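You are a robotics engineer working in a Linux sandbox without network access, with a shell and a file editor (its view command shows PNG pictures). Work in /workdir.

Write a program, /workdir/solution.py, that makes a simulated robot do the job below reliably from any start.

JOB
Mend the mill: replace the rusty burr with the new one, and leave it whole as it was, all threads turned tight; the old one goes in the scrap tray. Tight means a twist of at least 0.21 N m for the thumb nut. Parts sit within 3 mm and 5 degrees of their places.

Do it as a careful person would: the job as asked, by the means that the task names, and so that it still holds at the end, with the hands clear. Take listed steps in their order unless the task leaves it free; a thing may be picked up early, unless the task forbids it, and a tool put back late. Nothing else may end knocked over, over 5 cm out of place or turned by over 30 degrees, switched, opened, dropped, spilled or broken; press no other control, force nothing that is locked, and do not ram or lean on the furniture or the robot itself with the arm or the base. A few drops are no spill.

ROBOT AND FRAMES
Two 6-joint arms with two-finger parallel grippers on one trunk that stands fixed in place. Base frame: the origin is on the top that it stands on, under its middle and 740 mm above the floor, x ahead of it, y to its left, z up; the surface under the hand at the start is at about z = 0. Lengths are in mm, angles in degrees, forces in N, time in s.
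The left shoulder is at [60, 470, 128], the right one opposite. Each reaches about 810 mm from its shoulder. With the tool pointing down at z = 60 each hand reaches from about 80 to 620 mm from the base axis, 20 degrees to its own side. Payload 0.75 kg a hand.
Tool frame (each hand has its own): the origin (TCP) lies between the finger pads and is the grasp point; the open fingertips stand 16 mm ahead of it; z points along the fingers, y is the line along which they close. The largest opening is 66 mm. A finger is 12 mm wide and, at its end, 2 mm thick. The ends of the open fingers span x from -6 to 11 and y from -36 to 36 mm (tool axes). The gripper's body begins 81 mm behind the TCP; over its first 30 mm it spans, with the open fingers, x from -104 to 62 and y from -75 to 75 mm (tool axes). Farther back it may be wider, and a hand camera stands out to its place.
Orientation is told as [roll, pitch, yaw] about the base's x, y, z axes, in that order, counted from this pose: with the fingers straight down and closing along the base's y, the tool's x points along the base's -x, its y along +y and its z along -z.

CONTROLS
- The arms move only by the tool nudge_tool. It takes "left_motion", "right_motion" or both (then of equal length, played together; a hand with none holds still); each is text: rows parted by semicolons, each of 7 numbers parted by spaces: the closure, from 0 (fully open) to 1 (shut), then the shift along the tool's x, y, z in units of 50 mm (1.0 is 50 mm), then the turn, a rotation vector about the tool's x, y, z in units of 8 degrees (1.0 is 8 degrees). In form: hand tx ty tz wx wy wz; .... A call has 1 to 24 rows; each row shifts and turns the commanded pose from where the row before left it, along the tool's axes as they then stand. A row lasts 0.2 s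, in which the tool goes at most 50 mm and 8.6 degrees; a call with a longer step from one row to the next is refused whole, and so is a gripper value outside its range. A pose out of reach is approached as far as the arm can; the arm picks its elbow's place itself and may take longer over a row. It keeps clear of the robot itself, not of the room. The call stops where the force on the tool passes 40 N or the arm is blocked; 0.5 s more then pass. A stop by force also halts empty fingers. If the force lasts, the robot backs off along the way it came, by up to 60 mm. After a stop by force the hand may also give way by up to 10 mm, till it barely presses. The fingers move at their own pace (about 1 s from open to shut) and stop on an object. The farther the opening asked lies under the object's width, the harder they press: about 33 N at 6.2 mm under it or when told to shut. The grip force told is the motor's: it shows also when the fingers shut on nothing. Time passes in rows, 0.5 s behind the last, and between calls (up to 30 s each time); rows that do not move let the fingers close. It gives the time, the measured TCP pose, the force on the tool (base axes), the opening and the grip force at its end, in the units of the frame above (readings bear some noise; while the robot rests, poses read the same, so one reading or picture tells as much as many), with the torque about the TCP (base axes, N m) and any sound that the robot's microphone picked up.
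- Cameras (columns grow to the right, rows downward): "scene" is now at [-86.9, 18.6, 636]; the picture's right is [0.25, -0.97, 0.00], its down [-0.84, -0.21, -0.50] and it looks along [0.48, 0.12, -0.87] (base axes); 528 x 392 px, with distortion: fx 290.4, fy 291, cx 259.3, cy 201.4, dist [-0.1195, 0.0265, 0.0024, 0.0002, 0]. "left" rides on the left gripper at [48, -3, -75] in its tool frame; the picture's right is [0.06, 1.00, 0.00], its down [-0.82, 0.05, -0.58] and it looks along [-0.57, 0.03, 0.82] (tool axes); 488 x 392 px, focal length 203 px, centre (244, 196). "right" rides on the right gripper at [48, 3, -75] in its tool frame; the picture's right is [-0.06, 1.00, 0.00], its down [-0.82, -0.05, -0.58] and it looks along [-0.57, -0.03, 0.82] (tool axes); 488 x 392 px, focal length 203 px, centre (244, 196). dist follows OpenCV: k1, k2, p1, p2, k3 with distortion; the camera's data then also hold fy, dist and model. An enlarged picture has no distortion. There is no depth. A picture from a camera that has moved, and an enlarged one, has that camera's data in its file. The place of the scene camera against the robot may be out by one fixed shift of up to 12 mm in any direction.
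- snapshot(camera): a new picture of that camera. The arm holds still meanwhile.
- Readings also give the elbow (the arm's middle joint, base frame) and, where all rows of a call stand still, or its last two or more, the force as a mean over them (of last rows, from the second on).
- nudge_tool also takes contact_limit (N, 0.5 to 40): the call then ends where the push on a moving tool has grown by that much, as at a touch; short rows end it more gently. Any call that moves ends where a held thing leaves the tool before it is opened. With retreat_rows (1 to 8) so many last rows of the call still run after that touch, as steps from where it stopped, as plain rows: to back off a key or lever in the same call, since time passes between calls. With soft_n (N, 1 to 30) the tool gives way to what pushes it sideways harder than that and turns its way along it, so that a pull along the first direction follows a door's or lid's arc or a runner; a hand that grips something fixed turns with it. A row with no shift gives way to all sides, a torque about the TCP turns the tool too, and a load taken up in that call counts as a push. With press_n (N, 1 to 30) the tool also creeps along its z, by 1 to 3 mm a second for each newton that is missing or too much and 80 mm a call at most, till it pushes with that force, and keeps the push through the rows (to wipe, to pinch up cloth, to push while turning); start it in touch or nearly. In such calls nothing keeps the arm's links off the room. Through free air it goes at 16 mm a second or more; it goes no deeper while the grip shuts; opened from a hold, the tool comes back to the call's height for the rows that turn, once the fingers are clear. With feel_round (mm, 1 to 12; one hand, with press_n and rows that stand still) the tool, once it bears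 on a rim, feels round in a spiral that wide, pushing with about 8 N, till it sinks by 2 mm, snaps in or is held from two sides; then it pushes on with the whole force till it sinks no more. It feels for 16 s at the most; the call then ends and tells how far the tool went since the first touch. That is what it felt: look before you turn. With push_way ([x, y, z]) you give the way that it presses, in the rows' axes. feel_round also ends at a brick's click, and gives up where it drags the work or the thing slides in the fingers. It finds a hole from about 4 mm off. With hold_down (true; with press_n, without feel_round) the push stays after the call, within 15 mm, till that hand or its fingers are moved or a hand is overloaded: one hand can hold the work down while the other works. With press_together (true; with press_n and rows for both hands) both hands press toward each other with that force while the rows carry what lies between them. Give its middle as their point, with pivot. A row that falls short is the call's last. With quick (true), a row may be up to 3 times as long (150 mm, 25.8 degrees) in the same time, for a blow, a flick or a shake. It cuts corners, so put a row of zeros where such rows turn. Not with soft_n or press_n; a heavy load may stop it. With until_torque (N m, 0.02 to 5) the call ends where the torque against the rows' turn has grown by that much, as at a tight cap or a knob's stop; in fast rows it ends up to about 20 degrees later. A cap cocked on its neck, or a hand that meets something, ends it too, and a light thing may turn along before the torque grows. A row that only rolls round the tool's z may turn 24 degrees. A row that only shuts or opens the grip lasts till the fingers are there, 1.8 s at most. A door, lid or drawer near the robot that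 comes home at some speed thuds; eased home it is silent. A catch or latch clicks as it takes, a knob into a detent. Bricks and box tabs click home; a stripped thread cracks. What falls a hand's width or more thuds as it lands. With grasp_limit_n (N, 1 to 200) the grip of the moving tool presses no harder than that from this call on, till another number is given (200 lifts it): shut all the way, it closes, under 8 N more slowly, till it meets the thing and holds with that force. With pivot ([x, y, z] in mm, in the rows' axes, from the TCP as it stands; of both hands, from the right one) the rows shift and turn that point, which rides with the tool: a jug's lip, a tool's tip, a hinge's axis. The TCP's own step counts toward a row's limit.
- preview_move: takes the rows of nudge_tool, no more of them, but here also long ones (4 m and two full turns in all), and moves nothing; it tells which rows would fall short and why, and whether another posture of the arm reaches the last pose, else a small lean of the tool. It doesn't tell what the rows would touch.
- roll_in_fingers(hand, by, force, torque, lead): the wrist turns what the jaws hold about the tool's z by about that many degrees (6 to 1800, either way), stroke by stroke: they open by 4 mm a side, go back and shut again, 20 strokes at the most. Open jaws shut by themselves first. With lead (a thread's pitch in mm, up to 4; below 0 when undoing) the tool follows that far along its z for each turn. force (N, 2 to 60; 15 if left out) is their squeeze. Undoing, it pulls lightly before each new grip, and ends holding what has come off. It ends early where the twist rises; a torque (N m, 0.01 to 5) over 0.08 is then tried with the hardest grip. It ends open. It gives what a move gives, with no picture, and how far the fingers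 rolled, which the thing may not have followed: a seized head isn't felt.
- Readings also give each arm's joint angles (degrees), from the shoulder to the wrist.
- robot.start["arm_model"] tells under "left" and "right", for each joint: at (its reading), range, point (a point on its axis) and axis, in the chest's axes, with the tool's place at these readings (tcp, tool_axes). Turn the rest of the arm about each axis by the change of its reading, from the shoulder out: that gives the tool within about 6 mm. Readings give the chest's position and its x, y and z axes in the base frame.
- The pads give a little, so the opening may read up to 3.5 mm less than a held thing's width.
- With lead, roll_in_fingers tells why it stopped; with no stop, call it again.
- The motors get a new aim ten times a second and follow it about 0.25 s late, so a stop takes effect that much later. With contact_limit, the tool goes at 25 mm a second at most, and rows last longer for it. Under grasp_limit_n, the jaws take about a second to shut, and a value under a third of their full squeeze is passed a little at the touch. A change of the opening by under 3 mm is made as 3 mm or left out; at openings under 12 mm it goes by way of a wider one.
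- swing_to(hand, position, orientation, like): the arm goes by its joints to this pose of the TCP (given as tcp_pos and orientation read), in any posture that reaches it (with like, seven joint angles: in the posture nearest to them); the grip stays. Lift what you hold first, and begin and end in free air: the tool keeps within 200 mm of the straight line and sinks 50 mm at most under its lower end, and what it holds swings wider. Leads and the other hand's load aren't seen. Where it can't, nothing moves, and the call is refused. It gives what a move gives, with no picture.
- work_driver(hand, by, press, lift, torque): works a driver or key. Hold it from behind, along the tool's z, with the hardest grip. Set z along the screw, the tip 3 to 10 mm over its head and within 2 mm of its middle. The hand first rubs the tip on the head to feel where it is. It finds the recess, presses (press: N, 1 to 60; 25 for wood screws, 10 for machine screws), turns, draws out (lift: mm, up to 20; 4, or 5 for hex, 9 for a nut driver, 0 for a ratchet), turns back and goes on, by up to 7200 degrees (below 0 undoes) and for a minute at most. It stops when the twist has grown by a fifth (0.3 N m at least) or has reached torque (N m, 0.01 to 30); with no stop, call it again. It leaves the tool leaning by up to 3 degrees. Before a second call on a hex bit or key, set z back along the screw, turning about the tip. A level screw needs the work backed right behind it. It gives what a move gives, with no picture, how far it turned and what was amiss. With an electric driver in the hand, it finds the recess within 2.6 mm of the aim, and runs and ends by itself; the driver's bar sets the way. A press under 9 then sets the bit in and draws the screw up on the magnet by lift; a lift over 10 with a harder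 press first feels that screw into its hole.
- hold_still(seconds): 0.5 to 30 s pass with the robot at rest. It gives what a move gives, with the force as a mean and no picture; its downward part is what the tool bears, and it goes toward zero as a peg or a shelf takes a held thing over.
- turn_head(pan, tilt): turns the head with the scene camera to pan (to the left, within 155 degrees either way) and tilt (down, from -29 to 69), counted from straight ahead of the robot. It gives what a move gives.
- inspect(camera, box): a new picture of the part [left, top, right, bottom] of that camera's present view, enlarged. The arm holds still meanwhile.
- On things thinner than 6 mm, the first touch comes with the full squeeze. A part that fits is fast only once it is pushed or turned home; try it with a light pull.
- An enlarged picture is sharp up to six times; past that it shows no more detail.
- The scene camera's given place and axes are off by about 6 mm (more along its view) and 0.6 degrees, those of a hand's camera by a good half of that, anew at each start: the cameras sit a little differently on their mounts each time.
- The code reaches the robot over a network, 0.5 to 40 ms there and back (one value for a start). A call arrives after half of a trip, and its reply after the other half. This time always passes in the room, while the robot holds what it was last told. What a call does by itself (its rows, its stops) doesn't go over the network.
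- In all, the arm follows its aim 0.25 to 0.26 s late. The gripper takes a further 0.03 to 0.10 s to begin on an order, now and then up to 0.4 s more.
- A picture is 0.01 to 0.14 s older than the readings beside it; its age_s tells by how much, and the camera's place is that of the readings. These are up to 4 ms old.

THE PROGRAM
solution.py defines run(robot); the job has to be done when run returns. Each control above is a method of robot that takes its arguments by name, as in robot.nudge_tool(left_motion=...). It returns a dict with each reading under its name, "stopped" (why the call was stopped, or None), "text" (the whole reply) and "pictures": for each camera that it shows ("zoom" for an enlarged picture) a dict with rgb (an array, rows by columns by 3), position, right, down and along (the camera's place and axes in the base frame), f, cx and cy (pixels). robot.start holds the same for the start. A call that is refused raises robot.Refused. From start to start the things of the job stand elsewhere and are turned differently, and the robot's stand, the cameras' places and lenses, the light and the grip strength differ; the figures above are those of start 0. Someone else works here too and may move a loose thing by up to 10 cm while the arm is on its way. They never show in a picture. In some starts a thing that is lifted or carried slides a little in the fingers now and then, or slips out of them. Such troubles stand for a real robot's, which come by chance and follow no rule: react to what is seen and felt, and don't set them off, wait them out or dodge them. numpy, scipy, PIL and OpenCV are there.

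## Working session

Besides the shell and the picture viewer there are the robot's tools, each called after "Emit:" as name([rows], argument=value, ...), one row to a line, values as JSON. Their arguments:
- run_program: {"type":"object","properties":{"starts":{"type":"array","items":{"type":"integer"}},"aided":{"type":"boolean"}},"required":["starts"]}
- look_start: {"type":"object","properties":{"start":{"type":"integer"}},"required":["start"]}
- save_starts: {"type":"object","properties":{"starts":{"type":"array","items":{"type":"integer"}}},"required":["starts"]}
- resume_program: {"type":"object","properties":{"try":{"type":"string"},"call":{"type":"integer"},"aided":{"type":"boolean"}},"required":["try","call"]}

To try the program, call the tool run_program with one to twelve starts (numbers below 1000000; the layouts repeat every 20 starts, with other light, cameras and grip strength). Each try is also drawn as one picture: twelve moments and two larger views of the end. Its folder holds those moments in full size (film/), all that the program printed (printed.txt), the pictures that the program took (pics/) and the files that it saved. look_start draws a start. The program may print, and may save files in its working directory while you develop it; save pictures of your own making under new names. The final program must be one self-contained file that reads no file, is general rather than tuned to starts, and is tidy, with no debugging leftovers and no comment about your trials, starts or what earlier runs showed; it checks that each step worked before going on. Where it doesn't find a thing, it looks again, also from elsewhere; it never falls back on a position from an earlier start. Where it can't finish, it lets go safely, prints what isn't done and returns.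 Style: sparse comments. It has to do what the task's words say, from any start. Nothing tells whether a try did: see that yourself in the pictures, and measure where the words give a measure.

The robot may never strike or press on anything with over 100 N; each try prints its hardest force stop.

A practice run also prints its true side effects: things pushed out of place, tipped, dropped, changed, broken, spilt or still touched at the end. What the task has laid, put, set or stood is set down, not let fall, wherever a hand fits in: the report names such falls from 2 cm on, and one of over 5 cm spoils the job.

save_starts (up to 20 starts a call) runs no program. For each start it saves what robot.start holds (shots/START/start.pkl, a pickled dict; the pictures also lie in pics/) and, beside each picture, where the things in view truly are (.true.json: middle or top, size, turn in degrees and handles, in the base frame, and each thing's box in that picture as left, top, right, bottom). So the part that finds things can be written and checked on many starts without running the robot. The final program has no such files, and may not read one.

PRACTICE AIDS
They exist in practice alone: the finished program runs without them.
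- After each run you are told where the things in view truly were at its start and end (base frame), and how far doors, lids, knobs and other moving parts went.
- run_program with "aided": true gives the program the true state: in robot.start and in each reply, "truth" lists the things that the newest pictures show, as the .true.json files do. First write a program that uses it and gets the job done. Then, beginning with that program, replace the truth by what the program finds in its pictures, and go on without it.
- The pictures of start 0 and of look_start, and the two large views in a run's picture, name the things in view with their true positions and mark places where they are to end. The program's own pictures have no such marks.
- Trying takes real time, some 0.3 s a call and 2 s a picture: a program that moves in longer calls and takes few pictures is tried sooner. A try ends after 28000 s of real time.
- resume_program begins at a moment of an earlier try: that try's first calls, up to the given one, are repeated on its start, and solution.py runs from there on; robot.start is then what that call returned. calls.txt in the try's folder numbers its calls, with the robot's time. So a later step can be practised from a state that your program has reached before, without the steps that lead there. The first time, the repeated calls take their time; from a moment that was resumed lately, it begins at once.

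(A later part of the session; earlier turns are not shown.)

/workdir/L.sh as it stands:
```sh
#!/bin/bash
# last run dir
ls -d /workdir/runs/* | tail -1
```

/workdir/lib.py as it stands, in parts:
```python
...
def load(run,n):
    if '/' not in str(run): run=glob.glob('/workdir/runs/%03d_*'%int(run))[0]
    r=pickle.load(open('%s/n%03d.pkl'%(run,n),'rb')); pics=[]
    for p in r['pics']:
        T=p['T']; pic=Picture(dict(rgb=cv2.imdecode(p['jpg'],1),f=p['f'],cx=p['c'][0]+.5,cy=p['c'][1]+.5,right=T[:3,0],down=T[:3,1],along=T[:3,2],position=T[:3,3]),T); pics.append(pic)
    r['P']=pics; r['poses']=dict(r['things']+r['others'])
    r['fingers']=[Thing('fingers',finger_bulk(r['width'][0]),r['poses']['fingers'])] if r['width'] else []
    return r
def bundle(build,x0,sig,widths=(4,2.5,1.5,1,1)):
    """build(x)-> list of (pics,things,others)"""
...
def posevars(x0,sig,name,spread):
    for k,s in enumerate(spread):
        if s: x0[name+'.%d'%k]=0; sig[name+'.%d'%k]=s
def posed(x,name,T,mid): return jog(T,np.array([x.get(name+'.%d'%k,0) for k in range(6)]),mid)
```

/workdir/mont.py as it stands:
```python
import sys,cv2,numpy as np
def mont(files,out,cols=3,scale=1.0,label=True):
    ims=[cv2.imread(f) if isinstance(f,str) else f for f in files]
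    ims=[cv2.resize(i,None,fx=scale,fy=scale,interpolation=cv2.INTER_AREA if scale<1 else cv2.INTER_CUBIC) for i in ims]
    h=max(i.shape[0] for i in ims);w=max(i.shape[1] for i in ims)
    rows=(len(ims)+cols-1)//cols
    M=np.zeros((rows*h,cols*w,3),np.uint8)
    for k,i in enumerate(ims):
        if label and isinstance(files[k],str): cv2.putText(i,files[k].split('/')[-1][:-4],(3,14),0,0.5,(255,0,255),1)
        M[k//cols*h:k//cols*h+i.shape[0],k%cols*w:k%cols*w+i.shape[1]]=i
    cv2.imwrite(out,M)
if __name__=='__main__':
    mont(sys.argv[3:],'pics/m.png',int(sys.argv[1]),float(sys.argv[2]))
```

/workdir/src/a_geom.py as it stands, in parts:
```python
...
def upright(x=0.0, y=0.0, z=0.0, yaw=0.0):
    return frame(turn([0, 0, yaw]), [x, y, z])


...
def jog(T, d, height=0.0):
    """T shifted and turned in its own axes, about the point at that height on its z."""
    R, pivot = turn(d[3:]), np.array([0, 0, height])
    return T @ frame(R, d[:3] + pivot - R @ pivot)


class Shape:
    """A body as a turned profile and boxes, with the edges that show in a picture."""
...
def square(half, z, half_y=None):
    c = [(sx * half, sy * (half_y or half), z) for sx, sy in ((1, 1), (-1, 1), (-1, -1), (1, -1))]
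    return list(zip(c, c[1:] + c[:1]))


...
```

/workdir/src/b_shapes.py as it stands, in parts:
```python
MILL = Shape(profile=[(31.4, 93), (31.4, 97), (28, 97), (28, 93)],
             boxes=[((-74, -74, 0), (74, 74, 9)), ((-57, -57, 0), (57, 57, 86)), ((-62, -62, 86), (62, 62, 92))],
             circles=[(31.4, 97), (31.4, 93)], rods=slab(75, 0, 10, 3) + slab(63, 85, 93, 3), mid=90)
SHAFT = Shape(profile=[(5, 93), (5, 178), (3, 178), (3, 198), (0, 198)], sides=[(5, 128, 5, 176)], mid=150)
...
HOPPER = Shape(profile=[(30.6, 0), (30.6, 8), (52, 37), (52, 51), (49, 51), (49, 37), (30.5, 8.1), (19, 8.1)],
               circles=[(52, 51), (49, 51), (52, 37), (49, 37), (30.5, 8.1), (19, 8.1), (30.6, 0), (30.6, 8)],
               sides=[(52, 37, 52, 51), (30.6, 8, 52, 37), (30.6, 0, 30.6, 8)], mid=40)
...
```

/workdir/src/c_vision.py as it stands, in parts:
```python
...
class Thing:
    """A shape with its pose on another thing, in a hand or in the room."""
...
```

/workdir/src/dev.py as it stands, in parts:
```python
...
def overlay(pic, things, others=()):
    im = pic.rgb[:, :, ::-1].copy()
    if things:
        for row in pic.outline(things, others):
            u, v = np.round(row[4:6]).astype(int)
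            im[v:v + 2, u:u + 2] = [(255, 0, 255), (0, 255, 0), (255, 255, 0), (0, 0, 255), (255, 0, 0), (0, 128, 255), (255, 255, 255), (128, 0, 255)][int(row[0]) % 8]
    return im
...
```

```bash
cd /workdir; R=$(./L.sh); cut -c1-260 $R/log.txt | sed 's/  */ /g'
```

```text
[0] . l 0.00 [300.7 291.6 352.9] [ 0.5 0.6 -0.1] F [ 0.1 -0.2 -0.2] T [0. 0.02 0.01] w 66.00 0.10 
[1] start cmd [ 65.4 -15.69 97.99 -0.22 67.75 0.38] q [ 65.62 -15.81 98.55 -0.66 67.81 0.57] raw [ 65.6 -15.8 98.6 -0.6 67.8 0.5] [215.2, 132.7, 296.8] [0.4, -29.5, -65.2] [ 0.8 -1.7 3.2 -0.6 0.1 0. ]
[2] j1 cmd [ 65.47 -15.69 97.99 -0.22 67.75 0.38] q [ 65.65 -15.67 98.39 -0.67 67.84 0.6 ] raw [ 65.6 -15.7 98.5 -0.7 67.8 0.7] [215.4, 132.0, 297.0] [0.4, -29.5, -65.2] [ 0.19 -1.19 3. -0.6 0.1 -0.07]
[3] j1 cmd [ 65.54 -15.69 97.99 -0.22 67.75 0.38] q [ 65.93 -15.73 98.41 -0.93 67.77 0.94] raw [ 65.9 -15.7 98.5 -0.9 67.8 0.9] [214.5, 131.6, 297.3] [0.5, -29.6, -65.2] [ 0.67 -0.98 2.7 -0.55 0.23 -0.19]
[4] j1 cmd [ 65.61 -15.69 97.99 -0.22 67.75 0.38] q [ 66.08 -15.7 98.38 -1.02 67.68 1.11] raw [ 66.1 -15.7 98.4 -1. 67.7 1.1] [214.0, 130.9, 297.5] [0.5, -29.7, -65.2] [ 0.76 -0.47 2.5 -0.45 0.27 -0.26]
[5] j1 cmd [ 65.68 -15.69 97.99 -0.22 67.75 0.38] q [ 66.05 -15.73 98.43 -0.62 67.66 0.66] raw [ 66.1 -15.7 98.4 -0.6 67.7 0.7] [213.0, 130.6, 297.4] [0.3, -29.7, -65.5] [ 1.34 -0.36 2.6 -0.38 0.11 0.07]
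[6] j1 cmd [ 65.75 -15.69 97.99 -0.22 67.75 0.38] q [ 66.13 -15.73 98.4 -0.88 67.67 0.66] raw [ 66.2 -15.7 98.4 -0.9 67.7 0.7] [213.3, 130.7, 297.5] [0.6, -29.7, -65.7] [ 0.63 -0.65 2.5 -0.49 0.35 0.05]
[7] j1 cmd [ 65.82 -15.69 97.99 -0.22 67.75 0.38] q [ 66.22 -15.72 98.4 -0.93 67.68 0.76] raw [ 66.3 -15.7 98.4 -1. 67.7 0.8] [212.9, 130.5, 297.5] [0.6, -29.7, -65.7] [ 0.61 -0.63 2.5 -0.49 0.35 -0.02]
[8] j1 cmd [ 65.89 -15.69 97.99 -0.22 67.75 0.38] q [ 66.36 -15.71 98.33 -1.01 67.73 0.91] raw [ 66.4 -15.7 98.4 -1.1 67.7 1. ] [212.3, 130.2, 297.8] [0.6, -29.7, -65.7] [ 0.79 -0.52 2.2 -0.49 0.35 -0.09]
[9] j1 cmd [ 65.96 -15.69 97.99 -0.22 67.75 0.38] q [ 66.55 -15.69 98.3 -1.22 67.76 1.16] raw [ 66.5 -15.7 98.4 -1.1 67.7 1.1] [211.8, 129.9, 297.9] [0.7, -29.7, -65.7] [ 0.88 -0.41 2.1 -0.52 0.43 -0.21]
[10] j1 cmd [ 66.03 -15.69 97.99 -0.22 67.75 0.38] q [ 66.51 -15.68 98.3 -0.82 67.73 0.71] raw [ 66.5 -15.7 98.4 -0.8 67.7 0.7] [210.9, 129.4, 297.8] [0.5, -29.7, -66.0] [ 1.36 -0.09 2.2 -0.45 0.27 0.12]
[11] j1 cmd [ 66.1 -15.69 97.99 -0.22 67.75 0.38] q [ 66.51 -15.68 98.3 -0.82 67.73 0.71] raw [ 66.5 -15.7 98.4 -0.8 67.7 0.7] [210.9, 129.4, 297.8] [0.5, -29.7, -66.0] [ 0.95 -0.28 2.2 -0.45 0.27 0.05]
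[12] j1 cmd [ 66.17 -15.69 97.99 -0.22 67.75 0.38] q [ 66.51 -15.7 98.32 -0.81 67.73 0.7 ] raw [ 66.5 -15.7 98.4 -0.8 67.7 0.7] [210.9, 129.5, 297.8] [0.5, -29.7, -66.0] [ 0.53 -0.57 2.2 -0.45 0.27 -0.02]
[13] j1 cmd [ 66.24 -15.69 97.99 -0.22 67.75 0.38] q [ 66.51 -15.7 98.32 -0.81 67.73 0.7 ] raw [ 66.5 -15.7 98.4 -0.8 67.7 0.7] [210.9, 129.5, 297.8] [0.5, -29.7, -66.0] [ 0.11 -0.75 2.2 -0.45 0.27 -0.09]
[14] j1 cmd [ 66.31 -15.69 97.99 -0.22 67.75 0.38] q [ 66.51 -15.69 98.3 -0.81 67.75 0.7 ] raw [ 66.5 -15.7 98.4 -0.8 67.7 0.7] [210.9, 129.5, 297.9] [0.5, -29.7, -66.0] [-0.31 -0.93 2.1 -0.45 0.27 -0.16]
[15] j1 cmd [ 66.38 -15.69 97.99 -0.22 67.75 0.38] q [ 66.76 -15.69 98.3 -0.79 67.75 0.83] raw [ 66.7 -15.7 98.4 -0.8 67.7 0.8] [209.3, 128.8, 297.9] [0.4, -29.7, -66.1] [ 0.88 -0.42 2.1 -0.42 0.2 -0.08]
[16] j1 cmd [ 66.45 -15.69 97.99 -0.22 67.75 0.38] q [ 66.83 -15.71 98.32 -0.77 67.75 0.79] raw [ 66.9 -15.8 98.4 -0.9 67.7 0.9] [208.8, 128.7, 297.9] [0.4, -29.7, -66.2] [ 0.96 -0.5 2.1 -0.41 0.2 -0.05]
[17] j1 cmd [ 66.52 -15.69 97.99 -0.22 67.75 0.38] q [ 66.85 -15.75 98.35 -0.84 67.76 0.92] raw [ 66.9 -15.7 98.4 -0.9 67.8 0.9] [208.8, 128.9, 297.9] [0.4, -29.7, -66.1] [ 0.54 -0.88 2.1 -0.41 0.2 -0.22]
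[18] j1 cmd [ 66.59 -15.69 97.99 -0.22 67.75 0.38] q [ 67.09 -15.74 98.32 -1.02 67.78 1.12] raw [ 67. -15.8 98.4 -1. 67.8 1.1] [207.9, 128.5, 298.0] [0.5, -29.7, -66.2] [ 1.02 -0.67 2. -0.45 0.28 -0.24]
[19] j1 cmd [ 66.66 -15.69 97.99 -0.22 67.75 0.38] q [ 67.07 -15.72 98.28 -0.69 67.79 0.79] raw [ 67.1 -15.7 98.3 -0.6 67.8 0.7] [207.1, 128.0, 298.1] [0.3, -29.7, -66.4] [ 1.41 -0.35 1.9 -0.38 0.12 -0.01]
[20] j1 cmd [ 66.73 -15.69 97.99 -0.22 67.75 0.38] q [ 67.08 -15.7 98.24 -0.69 67.81 0.8 ] raw [ 67.1 -15.7 98.3 -0.6 67.8 0.7] [207.1, 127.9, 298.2] [0.3, -29.7, -66.4] [ 0.99 -0.43 1.8 -0.38 0.12 -0.08]
[21] j1 cmd [ 66.8 -15.69 97.99 -0.22 67.75 0.38] q [ 67.07 -15.67 98.2 -0.68 67.82 0.79] raw [ 67.1 -15.7 98.3 -0.6 67.8 0.7] [207.2, 127.8, 298.3] [0.3, -29.7, -66.4] [ 0.47 -0.51 1.7 -0.38 0.12 -0.15]
[22] j1 cmd [ 66.87 -15.69 97.99 -0.22 67.75 0.38] q [ 67.12 -15.68 98.19 -0.66 67.84 0.74] raw [ 67.1 -15.7 98.3 -0.6 67.8 0.7] [206.8, 127.7, 298.4] [0.3, -29.7, -66.5] [ 0.45 -0.59 1.6 -0.38 0.12 -0.12]
[23] j1 cmd [ 66.94 -15.69 97.99 -0.22 67.75 0.38] q [ 67.22 -15.73 98.26 -0.66 67.83 0.74] raw [ 67.2 -15.7 98.3 -0.6 67.8 0.7] [206.1, 127.7, 298.3] [0.3, -29.7, -66.6] [ 0.73 -0.77 1.7 -0.38 0.12 -0.09]
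[24] j1 cmd [ 67.01 -15.69 97.99 -0.22 67.75 0.38] q [ 67.22 -15.73 98.23 -0.66 67.85 0.74] raw [ 67.2 -15.7 98.3 -0.6 67.8 0.7] [206.1, 127.7, 298.4] [0.3, -29.7, -66.6] [ 0.31 -0.95 1.6 -0.38 0.12 -0.16]
[25] j1 cmd [ 67.08 -15.69 97.99 -0.22 67.75 0.38] q [ 67.33 -15.72 98.22 -0.61 67.85 0.82] raw [ 67.3 -15.7 98.3 -0.6 67.8 0.8] [205.3, 127.3, 298.4] [0.2, -29.7, -66.6] [ 0.69 -0.73 1.6 -0.34 0.04 -0.18]
[26] j1 cmd [ 67.15 -15.69 97.99 -0.22 67.75 0.38] q [ 67.43 -15.73 98.19 -0.61 67.88 0.64] raw [ 67.5 -15.7 98.2 -0.7 67.8 0.7] [204.7, 127.1, 298.6] [0.3, -29.7, -66.9] [ 0.87 -0.71 1.4 -0.38 0.12 0. ]
[27] j1 cmd [ 67.22 -15.69 97.99 -0.22 67.75 0.38] q [ 67.67 -15.71 98.17 -0.85 67.89 0.77] raw [ 67.7 -15.7 98.2 -0.8 67.8 0.7] [204.0, 126.7, 298.6] [0.5, -29.7, -67.1] [ 1.15 -0.48 1.4 -0.45 0.28 0.03]
[28] j1 cmd [ 67.29 -15.69 97.99 -0.22 67.75 0.38] q [ 67.8 -15.67 98.08 -0.92 67.94 0.73] raw [ 67.8 -15.7 98.2 -0.9 67.8 0.7] [203.5, 126.3, 298.9] [0.6, -29.7, -67.3] [ 1.23 -0.26 1.1 -0.48 0.36 0.11]
[29] j1 cmd [ 67.36 -15.69 97.99 -0.22 67.75 0.38] q [ 67.87 -15.73 98.17 -0.91 67.81 0.71] raw [ 67.9 -15.7 98.2 -1. 67.8 0.8] [203.0, 126.1, 298.9] [0.6, -29.8, -67.4] [ 1.31 -0.24 1.1 -0.39 0.4 0.14]
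[30] j1 cmd [ 67.43 -15.69 97.99 -0.22 67.75 0.38] q [ 68.11 -15.74 98.2 -1.08 67.8 1.07] raw [ 68.1 -15.7 98.2 -1. 67.8 1. ] [202.1, 125.8, 298.8] [0.6, -29.8, -67.3] [ 1.79 -0.11 1.2 -0.39 0.4 -0.03]
[31] j1 cmd [ 67.5 -15.69 97.99 -0.22 67.75 0.38] q [ 68.08 -15.73 98.19 -1.02 67.8 0.93] raw [ 68.1 -15.7 98.3 -1. 67.7 1. ] [202.1, 125.7, 298.8] [0.6, -29.8, -67.4] [ 1.37 -0.19 1.2 -0.39 0.4 0. ]
[32] still cmd [ 67.5 -15.69 97.99 -0.22 67.75 0.38] q [ 68.09 -15.71 98.17 -1.02 67.79 0.94] raw [ 68.1 -15.7 98.3 -1. 67.7 1. ] [202.1, 125.6, 298.8] [0.6, -29.8, -67.4] [ 1.37 -0.09 1.2 -0.39 0.4 0. ]
[33] still cmd [ 67.5 -15.69 97.99 -0.22 67.75 0.38] q [ 68.09 -15.71 98.19 -1.02 67.77 0.94] raw [ 68.1 -15.7 98.3 -1. 67.7 1. ] [202.1, 125.6, 298.7] [0.6, -29.8, -67.4] [ 1.37 -0.09 1.3 -0.39 0.4 0. ]
[34] still cmd [ 67.5 -15.69 97.99 -0.22 67.75 0.38] q [ 68.1 -15.69 98.18 -1.02 67.77 0.95] raw [ 68.1 -15.7 98.3 -1. 67.7 1. ] [202.1, 125.5, 298.7] [0.6, -29.8, -67.4] [ 1.37 0.01 1.3 -0.39 0.4 0. ]
[35] tiny cmd [ 66.58 -15.34 97.67 0.28 67.72 -0.6 ] q [ 67.36 -15.5 97.88 -0.52 67.87 0.29] raw [ 67.4 -15.6 98. -0.5 67.8 0.3] [205.4, 125.8, 299.3] [0.4, -29.8, -67.2] [ 2.87 -0.29 0.7 -0.32 0.24 -0.1 ]
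[36] tiny cmd [ 65.67 -14.98 97.33 0.77 67.71 -1.58] q [ 66.1 -15.12 97.42 0.15 68.04 -1.06] raw [ 66.1 -15.2 97.5 0.1 68. -1. ] [211.6, 126.7, 299.7] [0.4, -29.7, -67.2] [ 1.47 -1.19 0.3 -0.41 0.2 -0.1 ]
[37] tiny cmd [ 64.77 -14.61 96.98 1.25 67.7 -2.54] q [ 65.34 -14.55 96.58 0.5 68.22 -1.93] raw [ 65.4 -14.6 96.7 0.5 68.2 -1.9] [216.4, 125.4, 301.5] [0.5, -29.8, -67.3] [ 1.47 0.11 -1.5 -0.35 0.32 -0.05]
[38] x cmd [ 64.72 -14.58 96.96 1.28 67.7 -2.6 ] q [ 65.31 -14.54 96.54 0.52 68.24 -1.97] raw [ 65.3 -14.6 96.6 0.5 68.2 -1.9] [216.6, 125.4, 301.6] [0.5, -29.8, -67.3] [ 1.57 0.11 -1.6 -0.35 0.32 -0.05]
[39] x cmd [ 64.66 -14.56 96.94 1.31 67.7 -2.66] q [ 65.29 -14.52 96.51 0.53 68.26 -1.99] raw [ 65.3 -14.6 96.6 0.5 68.2 -1.9] [216.7, 125.4, 301.7] [0.5, -29.8, -67.3] [ 1.77 0.11 -1.7 -0.35 0.32 -0.05]
[40] x cmd [ 64.6 -14.53 96.91 1.34 67.7 -2.72] q [ 65.24 -14.53 96.51 0.56 68.26 -2.04] raw [ 65.3 -14.6 96.6 0.6 68.2 -2. ] [216.9, 125.5, 301.7] [0.5, -29.8, -67.3] [ 1.87 0.01 -1.7 -0.35 0.32 -0.05]
[41] x cmd [ 64.55 -14.51 96.89 1.37 67.7 -2.78] q [ 65.25 -14.51 96.5 0.55 68.26 -2.03] raw [ 65.3 -14.6 96.6 0.6 68.2 -2. ] [216.9, 125.4, 301.7] [0.5, -29.8, -67.3] [ 2.17 0.11 -1.7 -0.35 0.32 -0.05]
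[42] x cmd [ 64.49 -14.49 96.87 1.4 67.7 -2.84] q [ 65.21 -14.51 96.48 0.58 68.28 -2.08] raw [ 65.2 -14.6 96.6 0.6 68.2 -2.1] [217.1, 125.5, 301.8] [0.5, -29.8, -67.3] [ 2.27 0.01 -1.8 -0.35 0.32 -0.05]
[43] x cmd [ 64.44 -14.46 96.85 1.43 67.7 -2.9 ] q [ 65.15 -14.48 96.43 0.61 68.3 -2.14] raw [ 65.1 -14.6 96.6 0.6 68.2 -2.1] [217.4, 125.5, 301.9] [0.5, -29.8, -67.3] [ 2.27 0.01 -1.9 -0.35 0.32 -0.05]
[44] x cmd [ 64.38 -14.44 96.82 1.46 67.7 -2.96] q [ 65.08 -14.53 96.49 0.65 68.19 -2.21] raw [ 65.1 -14.5 96.5 0.7 68.2 -2.2] [217.7, 125.6, 302.0] [0.5, -29.9, -67.3] [ 2.27 -0.09 -2. -0.26 0.36 -0.05]
[45] x cmd [ 64.33 -14.41 96.8 1.49 67.7 -3.02] q [ 64.98 -14.55 96.49 0.7 68.21 -2.32] raw [ 65. -14.5 96.5 0.7 68.2 -2.3] [218.1, 125.9, 302.1] [0.5, -29.9, -67.3] [ 2.17 -0.39 -2.1 -0.26 0.36 -0.05]
[46] x cmd [ 64.27 -14.39 96.78 1.52 67.7 -3.08] q [ 64.66 -14.49 96.41 0.93 68.23 -2.59] raw [ 64.7 -14.5 96.5 0.9 68.2 -2.6] [219.5, 126.2, 302.2] [0.4, -29.9, -67.2] [ 1.07 -0.69 -2.2 -0.23 0.28 -0.1 ]
[47] x cmd [ 64.22 -14.37 96.75 1.55 67.7 -3.14] q [ 64.63 -14.37 96.33 0.94 68.3 -2.63] raw [ 64.6 -14.4 96.4 0.9 68.2 -2.6] [219.8, 126.0, 301.9] [0.4, -29.8, -67.2] [ 1.07 -0.49 -1.9 -0.32 0.24 -0.1 ]
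[48] x cmd [ 64.16 -14.34 96.73 1.58 67.7 -3.19] q [ 64.58 -14.33 96.33 0.96 68.36 -2.67] raw [ 64.6 -14.4 96.4 0.9 68.2 -2.7] [220.0, 126.1, 301.5] [0.4, -29.7, -67.2] [ 1.17 -0.59 -1.5 -0.41 0.2 -0.1 ]
[49] x cmd [ 64.11 -14.32 96.71 1.61 67.7 -3.25] q [ 64.56 -14.28 96.3 0.97 68.33 -2.7 ] raw [ 64.6 -14.3 96.4 1. 68.3 -2.7] [220.2, 125.9, 301.4] [0.4, -29.7, -67.2] [ 1.27 -0.39 -1.4 -0.41 0.2 -0.1 ]
[50] x cmd [ 64.05 -14.29 96.68 1.64 67.7 -3.31] q [ 64.56 -14.28 96.28 0.97 68.35 -2.7 ] raw [ 64.6 -14.3 96.4 1. 68.3 -2.7] [220.2, 125.9, 301.5] [0.4, -29.7, -67.2] [ 1.57 -0.39 -1.5 -0.41 0.2 -0.1 ]
[51] x cmd [ 64. -14.27 96.66 1.67 67.7 -3.37] q [ 64.55 -14.31 96.33 0.98 68.24 -2.71] raw [ 64.6 -14.3 96.3 1. 68.3 -2.7] [220.3, 125.8, 301.6] [0.4, -29.8, -67.2] [ 1.77 -0.29 -1.6 -0.32 0.24 -0.1 ]
[52] x cmd [ 63.94 -14.24 96.64 1.7 67.7 -3.43] q [ 64.55 -14.31 96.3 0.98 68.26 -2.71] raw [ 64.6 -14.3 96.3 1. 68.3 -2.7] [220.3, 125.8, 301.7] [0.4, -29.8, -67.2] [ 2.07 -0.29 -1.7 -0.32 0.24 -0.1 ]
[53] x cmd [ 63.89 -14.22 96.62 1.73 67.7 -3.49] q [ 64.52 -14.28 96.29 1. 68.24 -2.74] raw [ 64.5 -14.3 96.3 1. 68.3 -2.7] [220.5, 125.7, 301.6] [0.4, -29.8, -67.2] [ 2.17 -0.19 -1.6 -0.32 0.24 -0.1 ]
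[54] rep cmd [ 63.89 -14.22 96.62 1.73 67.7 -3.49] q [ 64.47 -14.17 96.28 1.02 68.35 -2.8 ] raw [ 64.5 -14.2 96.4 1. 68.2 -2.8] [220.8, 125.8, 300.8] [0.4, -29.6, -67.2] [ 1.87 -0.29 -0.8 -0.5 0.16 -0.1 ]
[55] rep cmd [ 63.89 -14.22 96.62 1.73 67.7 -3.49] q [ 64.43 -14.08 96.32 1.04 68.23 -2.85] raw [ 64.4 -14.1 96.4 1.1 68.3 -2.9] [221.2, 125.4, 300.2] [0.4, -29.6, -67.2] [ 1.47 0.11 -0.2 -0.5 0.16 -0.1 ]
[56] rep cmd [ 63.89 -14.22 96.62 1.73 67.7 -3.49] q [ 64.43 -14.03 96.21 1.04 68.28 -2.85] raw [ 64.4 -14.1 96.3 1.1 68.3 -2.9] [221.3, 125.2, 300.5] [0.4, -29.6, -67.2] [ 1.37 0.31 -0.5 -0.5 0.16 -0.1 ]
[57] rep cmd [ 63.89 -14.22 96.62 1.73 67.7 -3.49] q [ 64.46 -14.01 96.17 1.02 68.3 -2.81] raw [ 64.4 -14.1 96.3 1. 68.2 -2.8] [221.2, 125.0, 300.6] [0.4, -29.6, -67.2] [ 1.47 0.51 -0.6 -0.5 0.16 -0.1 ]
[58] rep cmd [ 63.89 -14.22 96.62 1.73 67.7 -3.49] q [ 64.57 -14.06 96.23 0.96 68.28 -2.69] raw [ 64.6 -14.1 96.3 0.9 68.2 -2.7] [220.6, 125.0, 300.5] [0.4, -29.6, -67.2] [ 2.07 0.51 -0.5 -0.5 0.16 -0.1 ]
[59] rep cmd [ 63.89 -14.22 96.62 1.73 67.7 -3.49] q [ 64.44 -14.06 96.28 1.03 68.25 -2.84] raw [ 64.4 -14. 96.3 1. 68.2 -2.8] [221.2, 125.3, 300.3] [0.4, -29.6, -67.2] [ 1.47 0.21 -0.3 -0.5 0.16 -0.1 ]
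```

```bash
cd /workdir; cat >> lib.py <<'EOF'
def box_lines(lo,hi):
    out=[]
    for ax in range(3):
        o=[k for k in range(3) if k!=ax]
        for a in (lo,hi):
            for b in (lo,hi):
                p=np.zeros(3);q=np.zeros(3);p[ax]=lo[ax];q[ax]=hi[ax];p[o[0]]=q[o[0]]=a[o[0]];p[o[1]]=q[o[1]]=b[o[1]]; out.append((p,q))
    return out
EOF
cat > geo4.py <<'EOF'
from lib import *
recs={n:load(13,n) for n in (18,20,22,24,26)}
for n in recs: recs[n]['P']+=load(13,n+1)['P']
dims=dict(h=10,hole=3.8,bw=6,b0=2,b1=8,bl=92,kx=83,k0=7,k1=13,kz1=22,kz2=29,kt=8)
x0=dict(dims); sig={k:1.5 for k in dims}
for n in recs: posevars(x0,sig,'m%d'%n,[3,3,3,1,1,1])
posevars(x0,sig,'crank',[.5,.5,.5,1,2,1])
def build(x):
    g=type('G',(),x)
    hub=((-g.h,-g.h,0),(g.h,g.h,10)); bar=((g.h,-g.bw,g.b0),(g.bl,g.bw,g.b1))
    crank=Shape(boxes=[hub,bar,((g.kx-9,-9,12),(g.kx+9,9,34))],lines=box_lines(*hub)+box_lines(*bar)[:4]+square(g.hole,10),sides=[(g.k0,g.b1+1,g.k1,g.kz1,g.kx),(g.k1,g.kz1,g.k1,g.kz2,g.kx)],circles=[(g.k1,g.kz2,g.kx)],mid=5)
    out=[]
    for n,r in recs.items():
        M=Thing('mill',MILL,posed(x,'m%d'%n,r['poses']['mill'],140)); th=[M,Thing('shaft',SHAFT,np.eye(4),M),Thing('hopper',HOPPER,upright(z=119),M),Thing('crank',crank,posed(x,'crank',jog(upright(z=178.3),np.array([0,0,0,0,4.6,0]),5),5),M)]
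        out.append((r['P'],th,r['fingers']))
    return out
x,sd=bundle(build,x0,sig,(8,6,4,2.5,1.5,1,1))
for k in x:
    if k[0]!='m': print(k,'%.2f +- %.2f'%(x[k],sd[k]))
mont([overlay(p[k],t,o) for p,t,o in build(x) for k in (1,2)],'pics/m.png',4,0.95)
EOF
time python3 geo4.py
```

```text
match 0.7451850328863002
h 10.33 +- 0.01
hole 2.74 +- 0.05
bw 5.86 +- 0.02
b0 5.02 +- 0.07
b1 5.03 +- 0.07
bl 92.00 +- 1.50
kx 82.28 +- 0.16
k0 5.59 +- 0.24
k1 12.94 +- 0.07
kz1 20.27 +- 0.37
kz2 31.65 +- 0.23
kt 8.00 +- 1.50
crank.0 0.26 +- 0.04
crank.1 -0.16 +- 0.04
crank.2 0.34 +- 0.05
crank.3 0.26 +- 0.12
crank.4 0.08 +- 0.13
crank.5 -0.08 +- 0.13
real	0m13.523s
user	0m14.340s
sys	0m0.116s
```

View /workdir/pics/m.png

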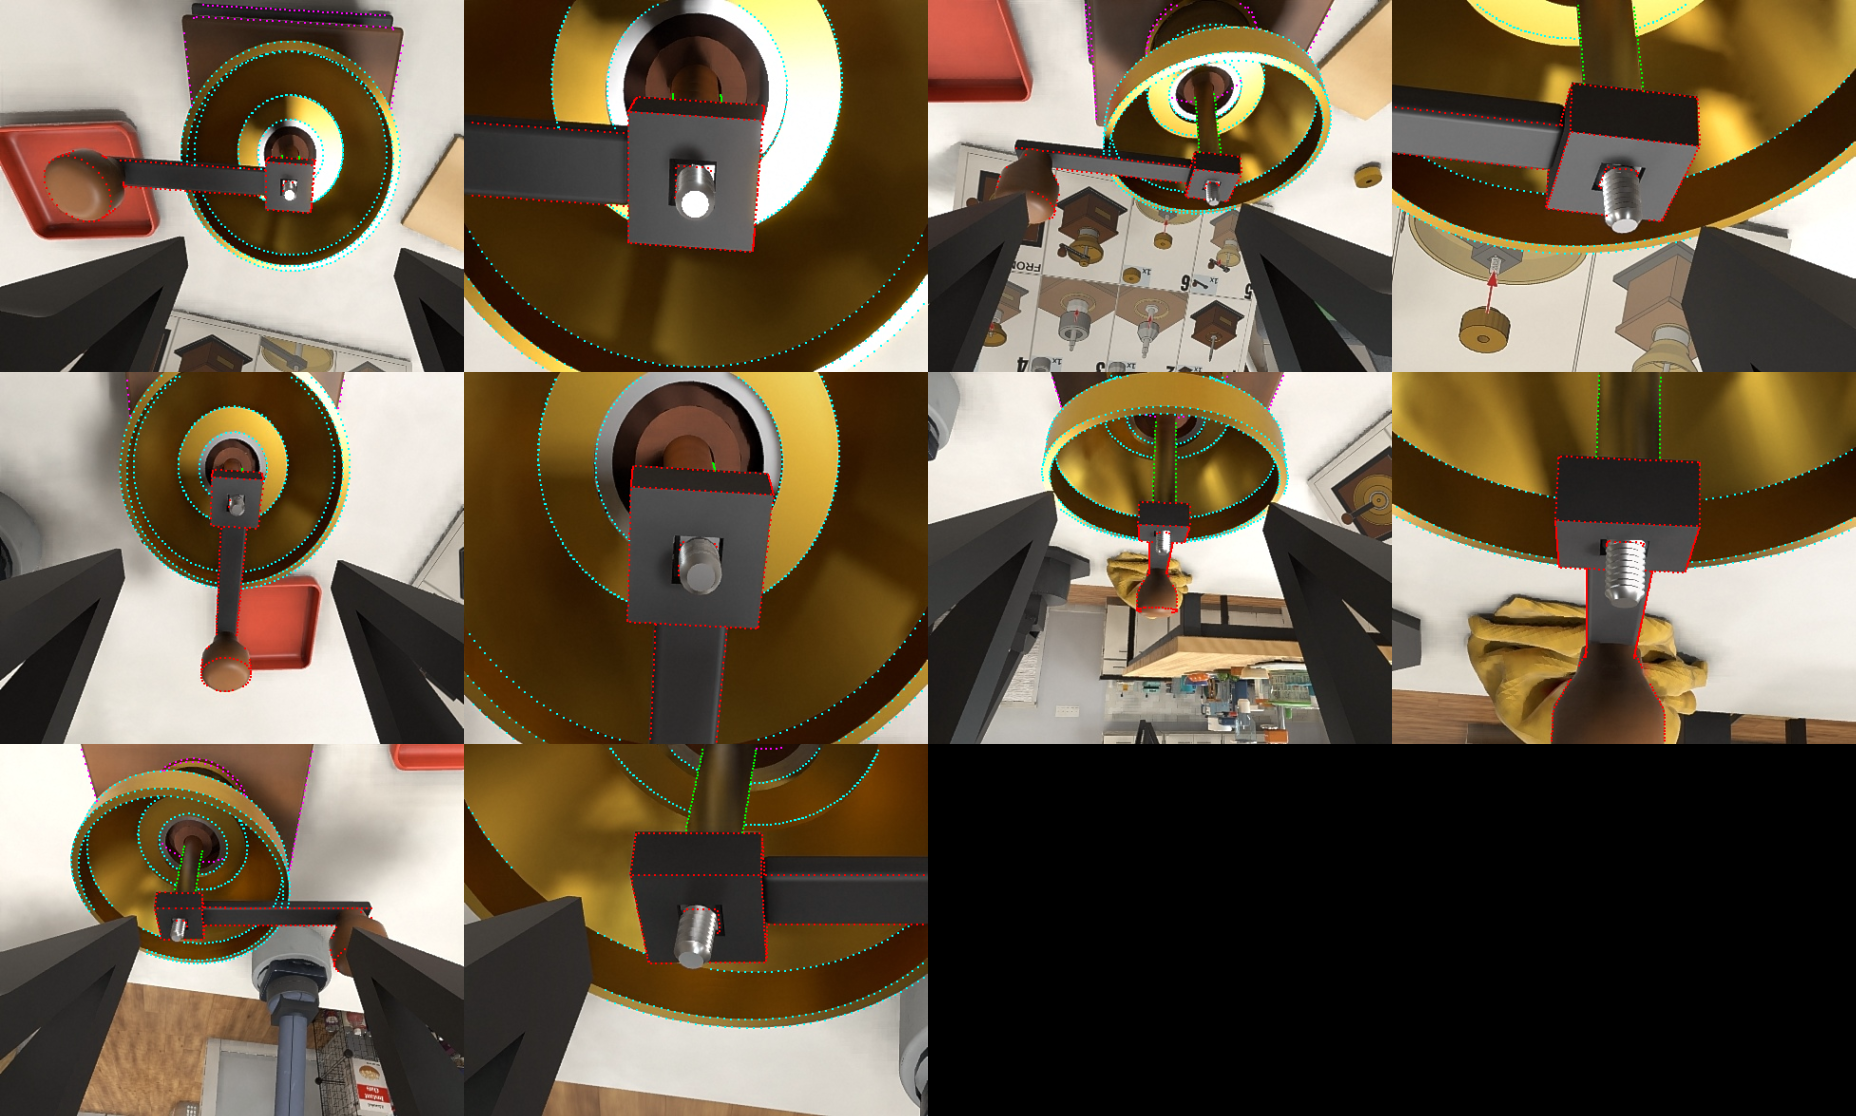

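```bash
cd /workdir && ls && wc -l src/* exp/* && cat src/a_geom.py src/b_shapes.py
```

```text
L.sh
build.py
cal.pkl
cs.pkl
exp
geo1.py
geo2.py
geo3.py
geo4.py
kin.py
lib.py
mont.py
pics
raw.py
runs
shapes.py
shots
solution.py
src
start0
t1.py
t2.py
t3.py
t4.py
t5.py
vis.py
  178 src/a_geom.py
   12 src/b_shapes.py
  171 src/c_vision.py
  197 src/d_arm.py
   65 src/dev.py
   57 exp/base.py
   43 exp/common.py
   31 exp/d1.py
   15 exp/d2.py
   23 exp/d3.py
    7 exp/d4.py
   20 exp/d5.py
   16 exp/d6.py
    9 exp/d7.py
   12 exp/d8.py
   18 exp/d9.py
   18 exp/e1.py
   16 exp/e2.py
   32 exp/e3.py
   22 exp/e4.py
   19 exp/e5.py
  981 total
"""Replaces the rusty burr of a coffee mill with the new one and puts the mill together again."""
import cv2
import numpy as np
from scipy.optimize import least_squares
from scipy.spatial.transform import Rotation

DOWN = np.diag([-1.0, 1.0, -1.0])


class Trouble(Exception):
    """A step that could not be done."""


# ---------------------------------------------------------------- geometry (mm, degrees)

def frame(R=None, p=(0, 0, 0)):
    T = np.eye(4)
    if R is not None:
        T[:3, :3] = R
    T[:3, 3] = p
    return T


def inv(T):
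    return frame(T[:3, :3].T, -T[:3, :3].T @ T[:3, 3])


def apply(T, P):
    return np.asarray(P, float) @ T[:3, :3].T + T[:3, 3]


def turn(v):
    return Rotation.from_rotvec(v, degrees=True).as_matrix()


def rotvec(R):
    return Rotation.from_matrix(R).as_rotvec(degrees=True)


def unit(v):
    v = np.asarray(v, float)
    return v / np.maximum(np.linalg.norm(v, axis=-1, keepdims=True), 1e-9)


def norm(v):
    return float(np.linalg.norm(v))


def wrap(angle):
    return (angle + 180) % 360 - 180


def bearing(v):
    return float(np.degrees(np.arctan2(v[1], v[0])))


def upright(x=0.0, y=0.0, z=0.0, yaw=0.0):
    return frame(turn([0, 0, yaw]), [x, y, z])


def tilt(T):
    return float(np.degrees(np.arccos(np.clip(T[2, 2], -1, 1))))


def hand_at(p, yaw, pitch=0.0):
    """Tool pose with the fingers down, leaning forward along the yaw by pitch."""
    return frame(turn([0, 0, yaw]) @ turn([0, -pitch, 0]) @ DOWN, p)


def gap(A, B):
    """Shift and turn from A to B, in the outer frame's axes."""
    return np.r_[B[:3, 3] - A[:3, 3], rotvec(B[:3, :3] @ A[:3, :3].T)]


def moved(T, d):
    d = np.r_[d, np.zeros(6 - len(d))]
    return frame(turn(d[3:]) @ T[:3, :3], T[:3, 3] + d[:3])


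def jog(T, d, height=0.0):
    """T shifted and turned in its own axes, about the point at that height on its z."""
    R, pivot = turn(d[3:]), np.array([0, 0, height])
    return T @ frame(R, d[:3] + pivot - R @ pivot)


class Shape:
    """A body as a turned profile and boxes, with the edges that show in a picture."""

    def __init__(self, profile=(), boxes=(), circles=(), sides=(), lines=(), rods=(), mid=0.0):
        self.profile, self.boxes, self.mid = profile, boxes, mid
        self.circles, self.sides, self.lines, self.rods = circles, sides, lines, rods

    def edges(self, eye, scale):
        """Rows of point and tangent, about five pixels apart."""
        out = [np.zeros((0, 6))]

        def line(a, b):
            n = int(np.clip(norm(b - a) * scale / 5, 2, 80))
            out.append(np.c_[a + (np.arange(n)[:, None] + 0.5) / n * (b - a), np.tile(unit(b - a), (n, 1))])

        for r, z, *centre in self.circles:
            n = int(np.clip(2 * np.pi * r * scale / 5, 16, 200))
            c, s = np.cos(np.arange(n) * 2 * np.pi / n), np.sin(np.arange(n) * 2 * np.pi / n)
            out.append(np.c_[r * c + sum(centre), r * s, np.full(n, z), -s, c, np.zeros(n)])
        for r0, z0, r1, z1, *centre in self.sides:
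            axis = np.array([sum(centre), 0.0])
            q = (r0 + (r1 - r0) * (eye[2] - z0) / (z1 - z0)) / max(norm(eye[:2] - axis), 1e-6)
            for sign in (-1, 1) if abs(q) < 0.98 else ():
                a = np.radians(bearing(eye[:2] - axis)) + sign * np.arccos(q)
                u = np.array([np.cos(a), np.sin(a)])
                line(np.r_[axis + r0 * u, z0], np.r_[axis + r1 * u, z1])
        for a, b in self.lines:
            line(np.array(a, float), np.array(b, float))
        for a, b, r, n1, n2 in self.rods:
            n = unit(np.cross(b - a, a - eye))
            n *= np.sign(n @ (n1 + n2))
            if min(n @ n1, n @ n2) > 0:
                line(a + r * n, b + r * n)
        return np.vstack(out)

    def hides(self, eye, P):
        d = P - eye
        end = 1 - 1.2 / np.linalg.norm(d, axis=1)
        d = np.where(np.abs(d) < 1e-9, 1e-9, d)
        hit = np.zeros(len(P), bool)
        for (r0, z0), (r1, z1) in zip(self.profile[:-1], self.profile[1:]):
            if z0 == z1:
                t = (z0 - eye[2]) / d[:, 2]
                r = np.hypot(eye[0] + t * d[:, 0], eye[1] + t * d[:, 1])
                hit |= (t > 0) & (t < end) & (r > min(r0, r1)) & (r < max(r0, r1))
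                continue
            slope = (r1 - r0) / (z1 - z0)
            r = r0 + slope * (eye[2] - z0)
            a = d[:, 0] ** 2 + d[:, 1] ** 2 - (slope * d[:, 2]) ** 2 + 1e-12
            b = d[:, :2] @ eye[:2] - slope * d[:, 2] * r
            disc = b * b - a * (eye[:2] @ eye[:2] - r * r)
            for sign in (-1, 1):
                t = (-b + sign * np.sqrt(np.abs(disc))) / a
                z = eye[2] + t * d[:, 2]
                hit |= (disc > 0) & (t > 0) & (t < end) & (z > min(z0, z1)) & (z < max(z0, z1))
        for low, high in self.boxes:
            ta, tb = (np.array(low) - eye) / d, (np.array(high) - eye) / d
            t0, t1 = np.minimum(ta, tb).max(1), np.maximum(ta, tb).min(1)
            hit |= (t0 < t1) & (t0 > 0) & (t0 < end)
        return hit


def slab(half, z0, z1, r):
    """The rounded long edges of a square plate."""
    rods, h = [], half - r
    for k in range(4):
        R = turn([0, 0, 90 * k])
        for z, up in ((z1 - r, 1), (z0 + r, -1)):
            rods.append((R @ [h, 3 - h, z], R @ [h, h - 3, z], r, R[:, 0], np.array([0, 0, up])))
    return rods


def square(half, z, half_y=None):
    c = [(sx * half, sy * (half_y or half), z) for sx, sy in ((1, 1), (-1, 1), (-1, -1), (1, -1))]
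    return list(zip(c, c[1:] + c[:1]))


def finger_edges(width):
    lines = []
    for side in (-1, 1):
        a, b, c, d, e = ([x, side * (width / 2 - 0.13 + y), z] for x, y, z in
                         ((14.3, 15.9, -15), (8.9, 1.5, 15), (8.9, 0, 15), (-1.1, 0, 15), (-19.4, 5.2, -35)))
        lines += [(a, b), (c, d), (d, e)]
    return Shape(lines=lines)


def finger_bulk(width):
    boxes, y = [], width / 2 - 0.8
    for x0, x1, thick, z0, z1 in ((-5, 11.5, 7.5, 6, 16), (-9, 13.5, 13, -4, 6), (-13, 15, 18, -15, -4),
                                  (-21, 19, 28, -35, -15), (-32, 24, 50, -70, -35)):
        boxes += [((x0, y, z0), (x1, y + thick, z1)), ((x0, -y - thick, z0), (x1, -y, z1))]
    return Shape(boxes=boxes)

MILL = Shape(profile=[(31.4, 93), (31.4, 97), (28, 97), (28, 93)],
             boxes=[((-74, -74, 0), (74, 74, 9)), ((-57, -57, 0), (57, 57, 86)), ((-62, -62, 86), (62, 62, 92))],
             circles=[(31.4, 97), (31.4, 93)], rods=slab(75, 0, 10, 3) + slab(63, 85, 93, 3), mid=90)
SHAFT = Shape(profile=[(5, 93), (5, 178), (3, 178), (3, 198), (0, 198)], sides=[(5, 128, 5, 176)], mid=150)
RING = Shape(profile=[(27, 0), (27, 34), (15.5, 34), (15.5, 30)], circles=[(27, 34), (15.5, 34), (27, 0)], sides=[(27, 1, 27, 33)], mid=30)
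HOPPER = Shape(profile=[(30.6, 0), (30.6, 8), (52, 37), (52, 51), (49, 51), (49, 37), (30.5, 8.1), (19, 8.1)],
               circles=[(52, 51), (49, 51), (52, 37), (49, 37), (30.5, 8.1), (19, 8.1), (30.6, 0), (30.6, 8)],
               sides=[(52, 37, 52, 51), (30.6, 8, 52, 37), (30.6, 0, 30.6, 8)], mid=40)
NUT = Shape(profile=[(8, 0), (8, 5), (13.9, 5), (13.9, 16), (3.2, 16), (3.2, 0)], circles=[(13.9, 16), (3.2, 16), (13.9, 5)],
            sides=[(13.9, 5, 13.9, 16), (8, 0, 8, 5)], mid=16)
CRANK = Shape(boxes=[((-10, -10, 0), (10, 10, 10)), ((0, -7, 3), (92, 7, 8)), ((72, -11, 10), (94, 11, 35))],
              lines=[((12, 7, 8), (70, 7, 8)), ((12, -7, 8), (70, -7, 8))], mid=10)
```

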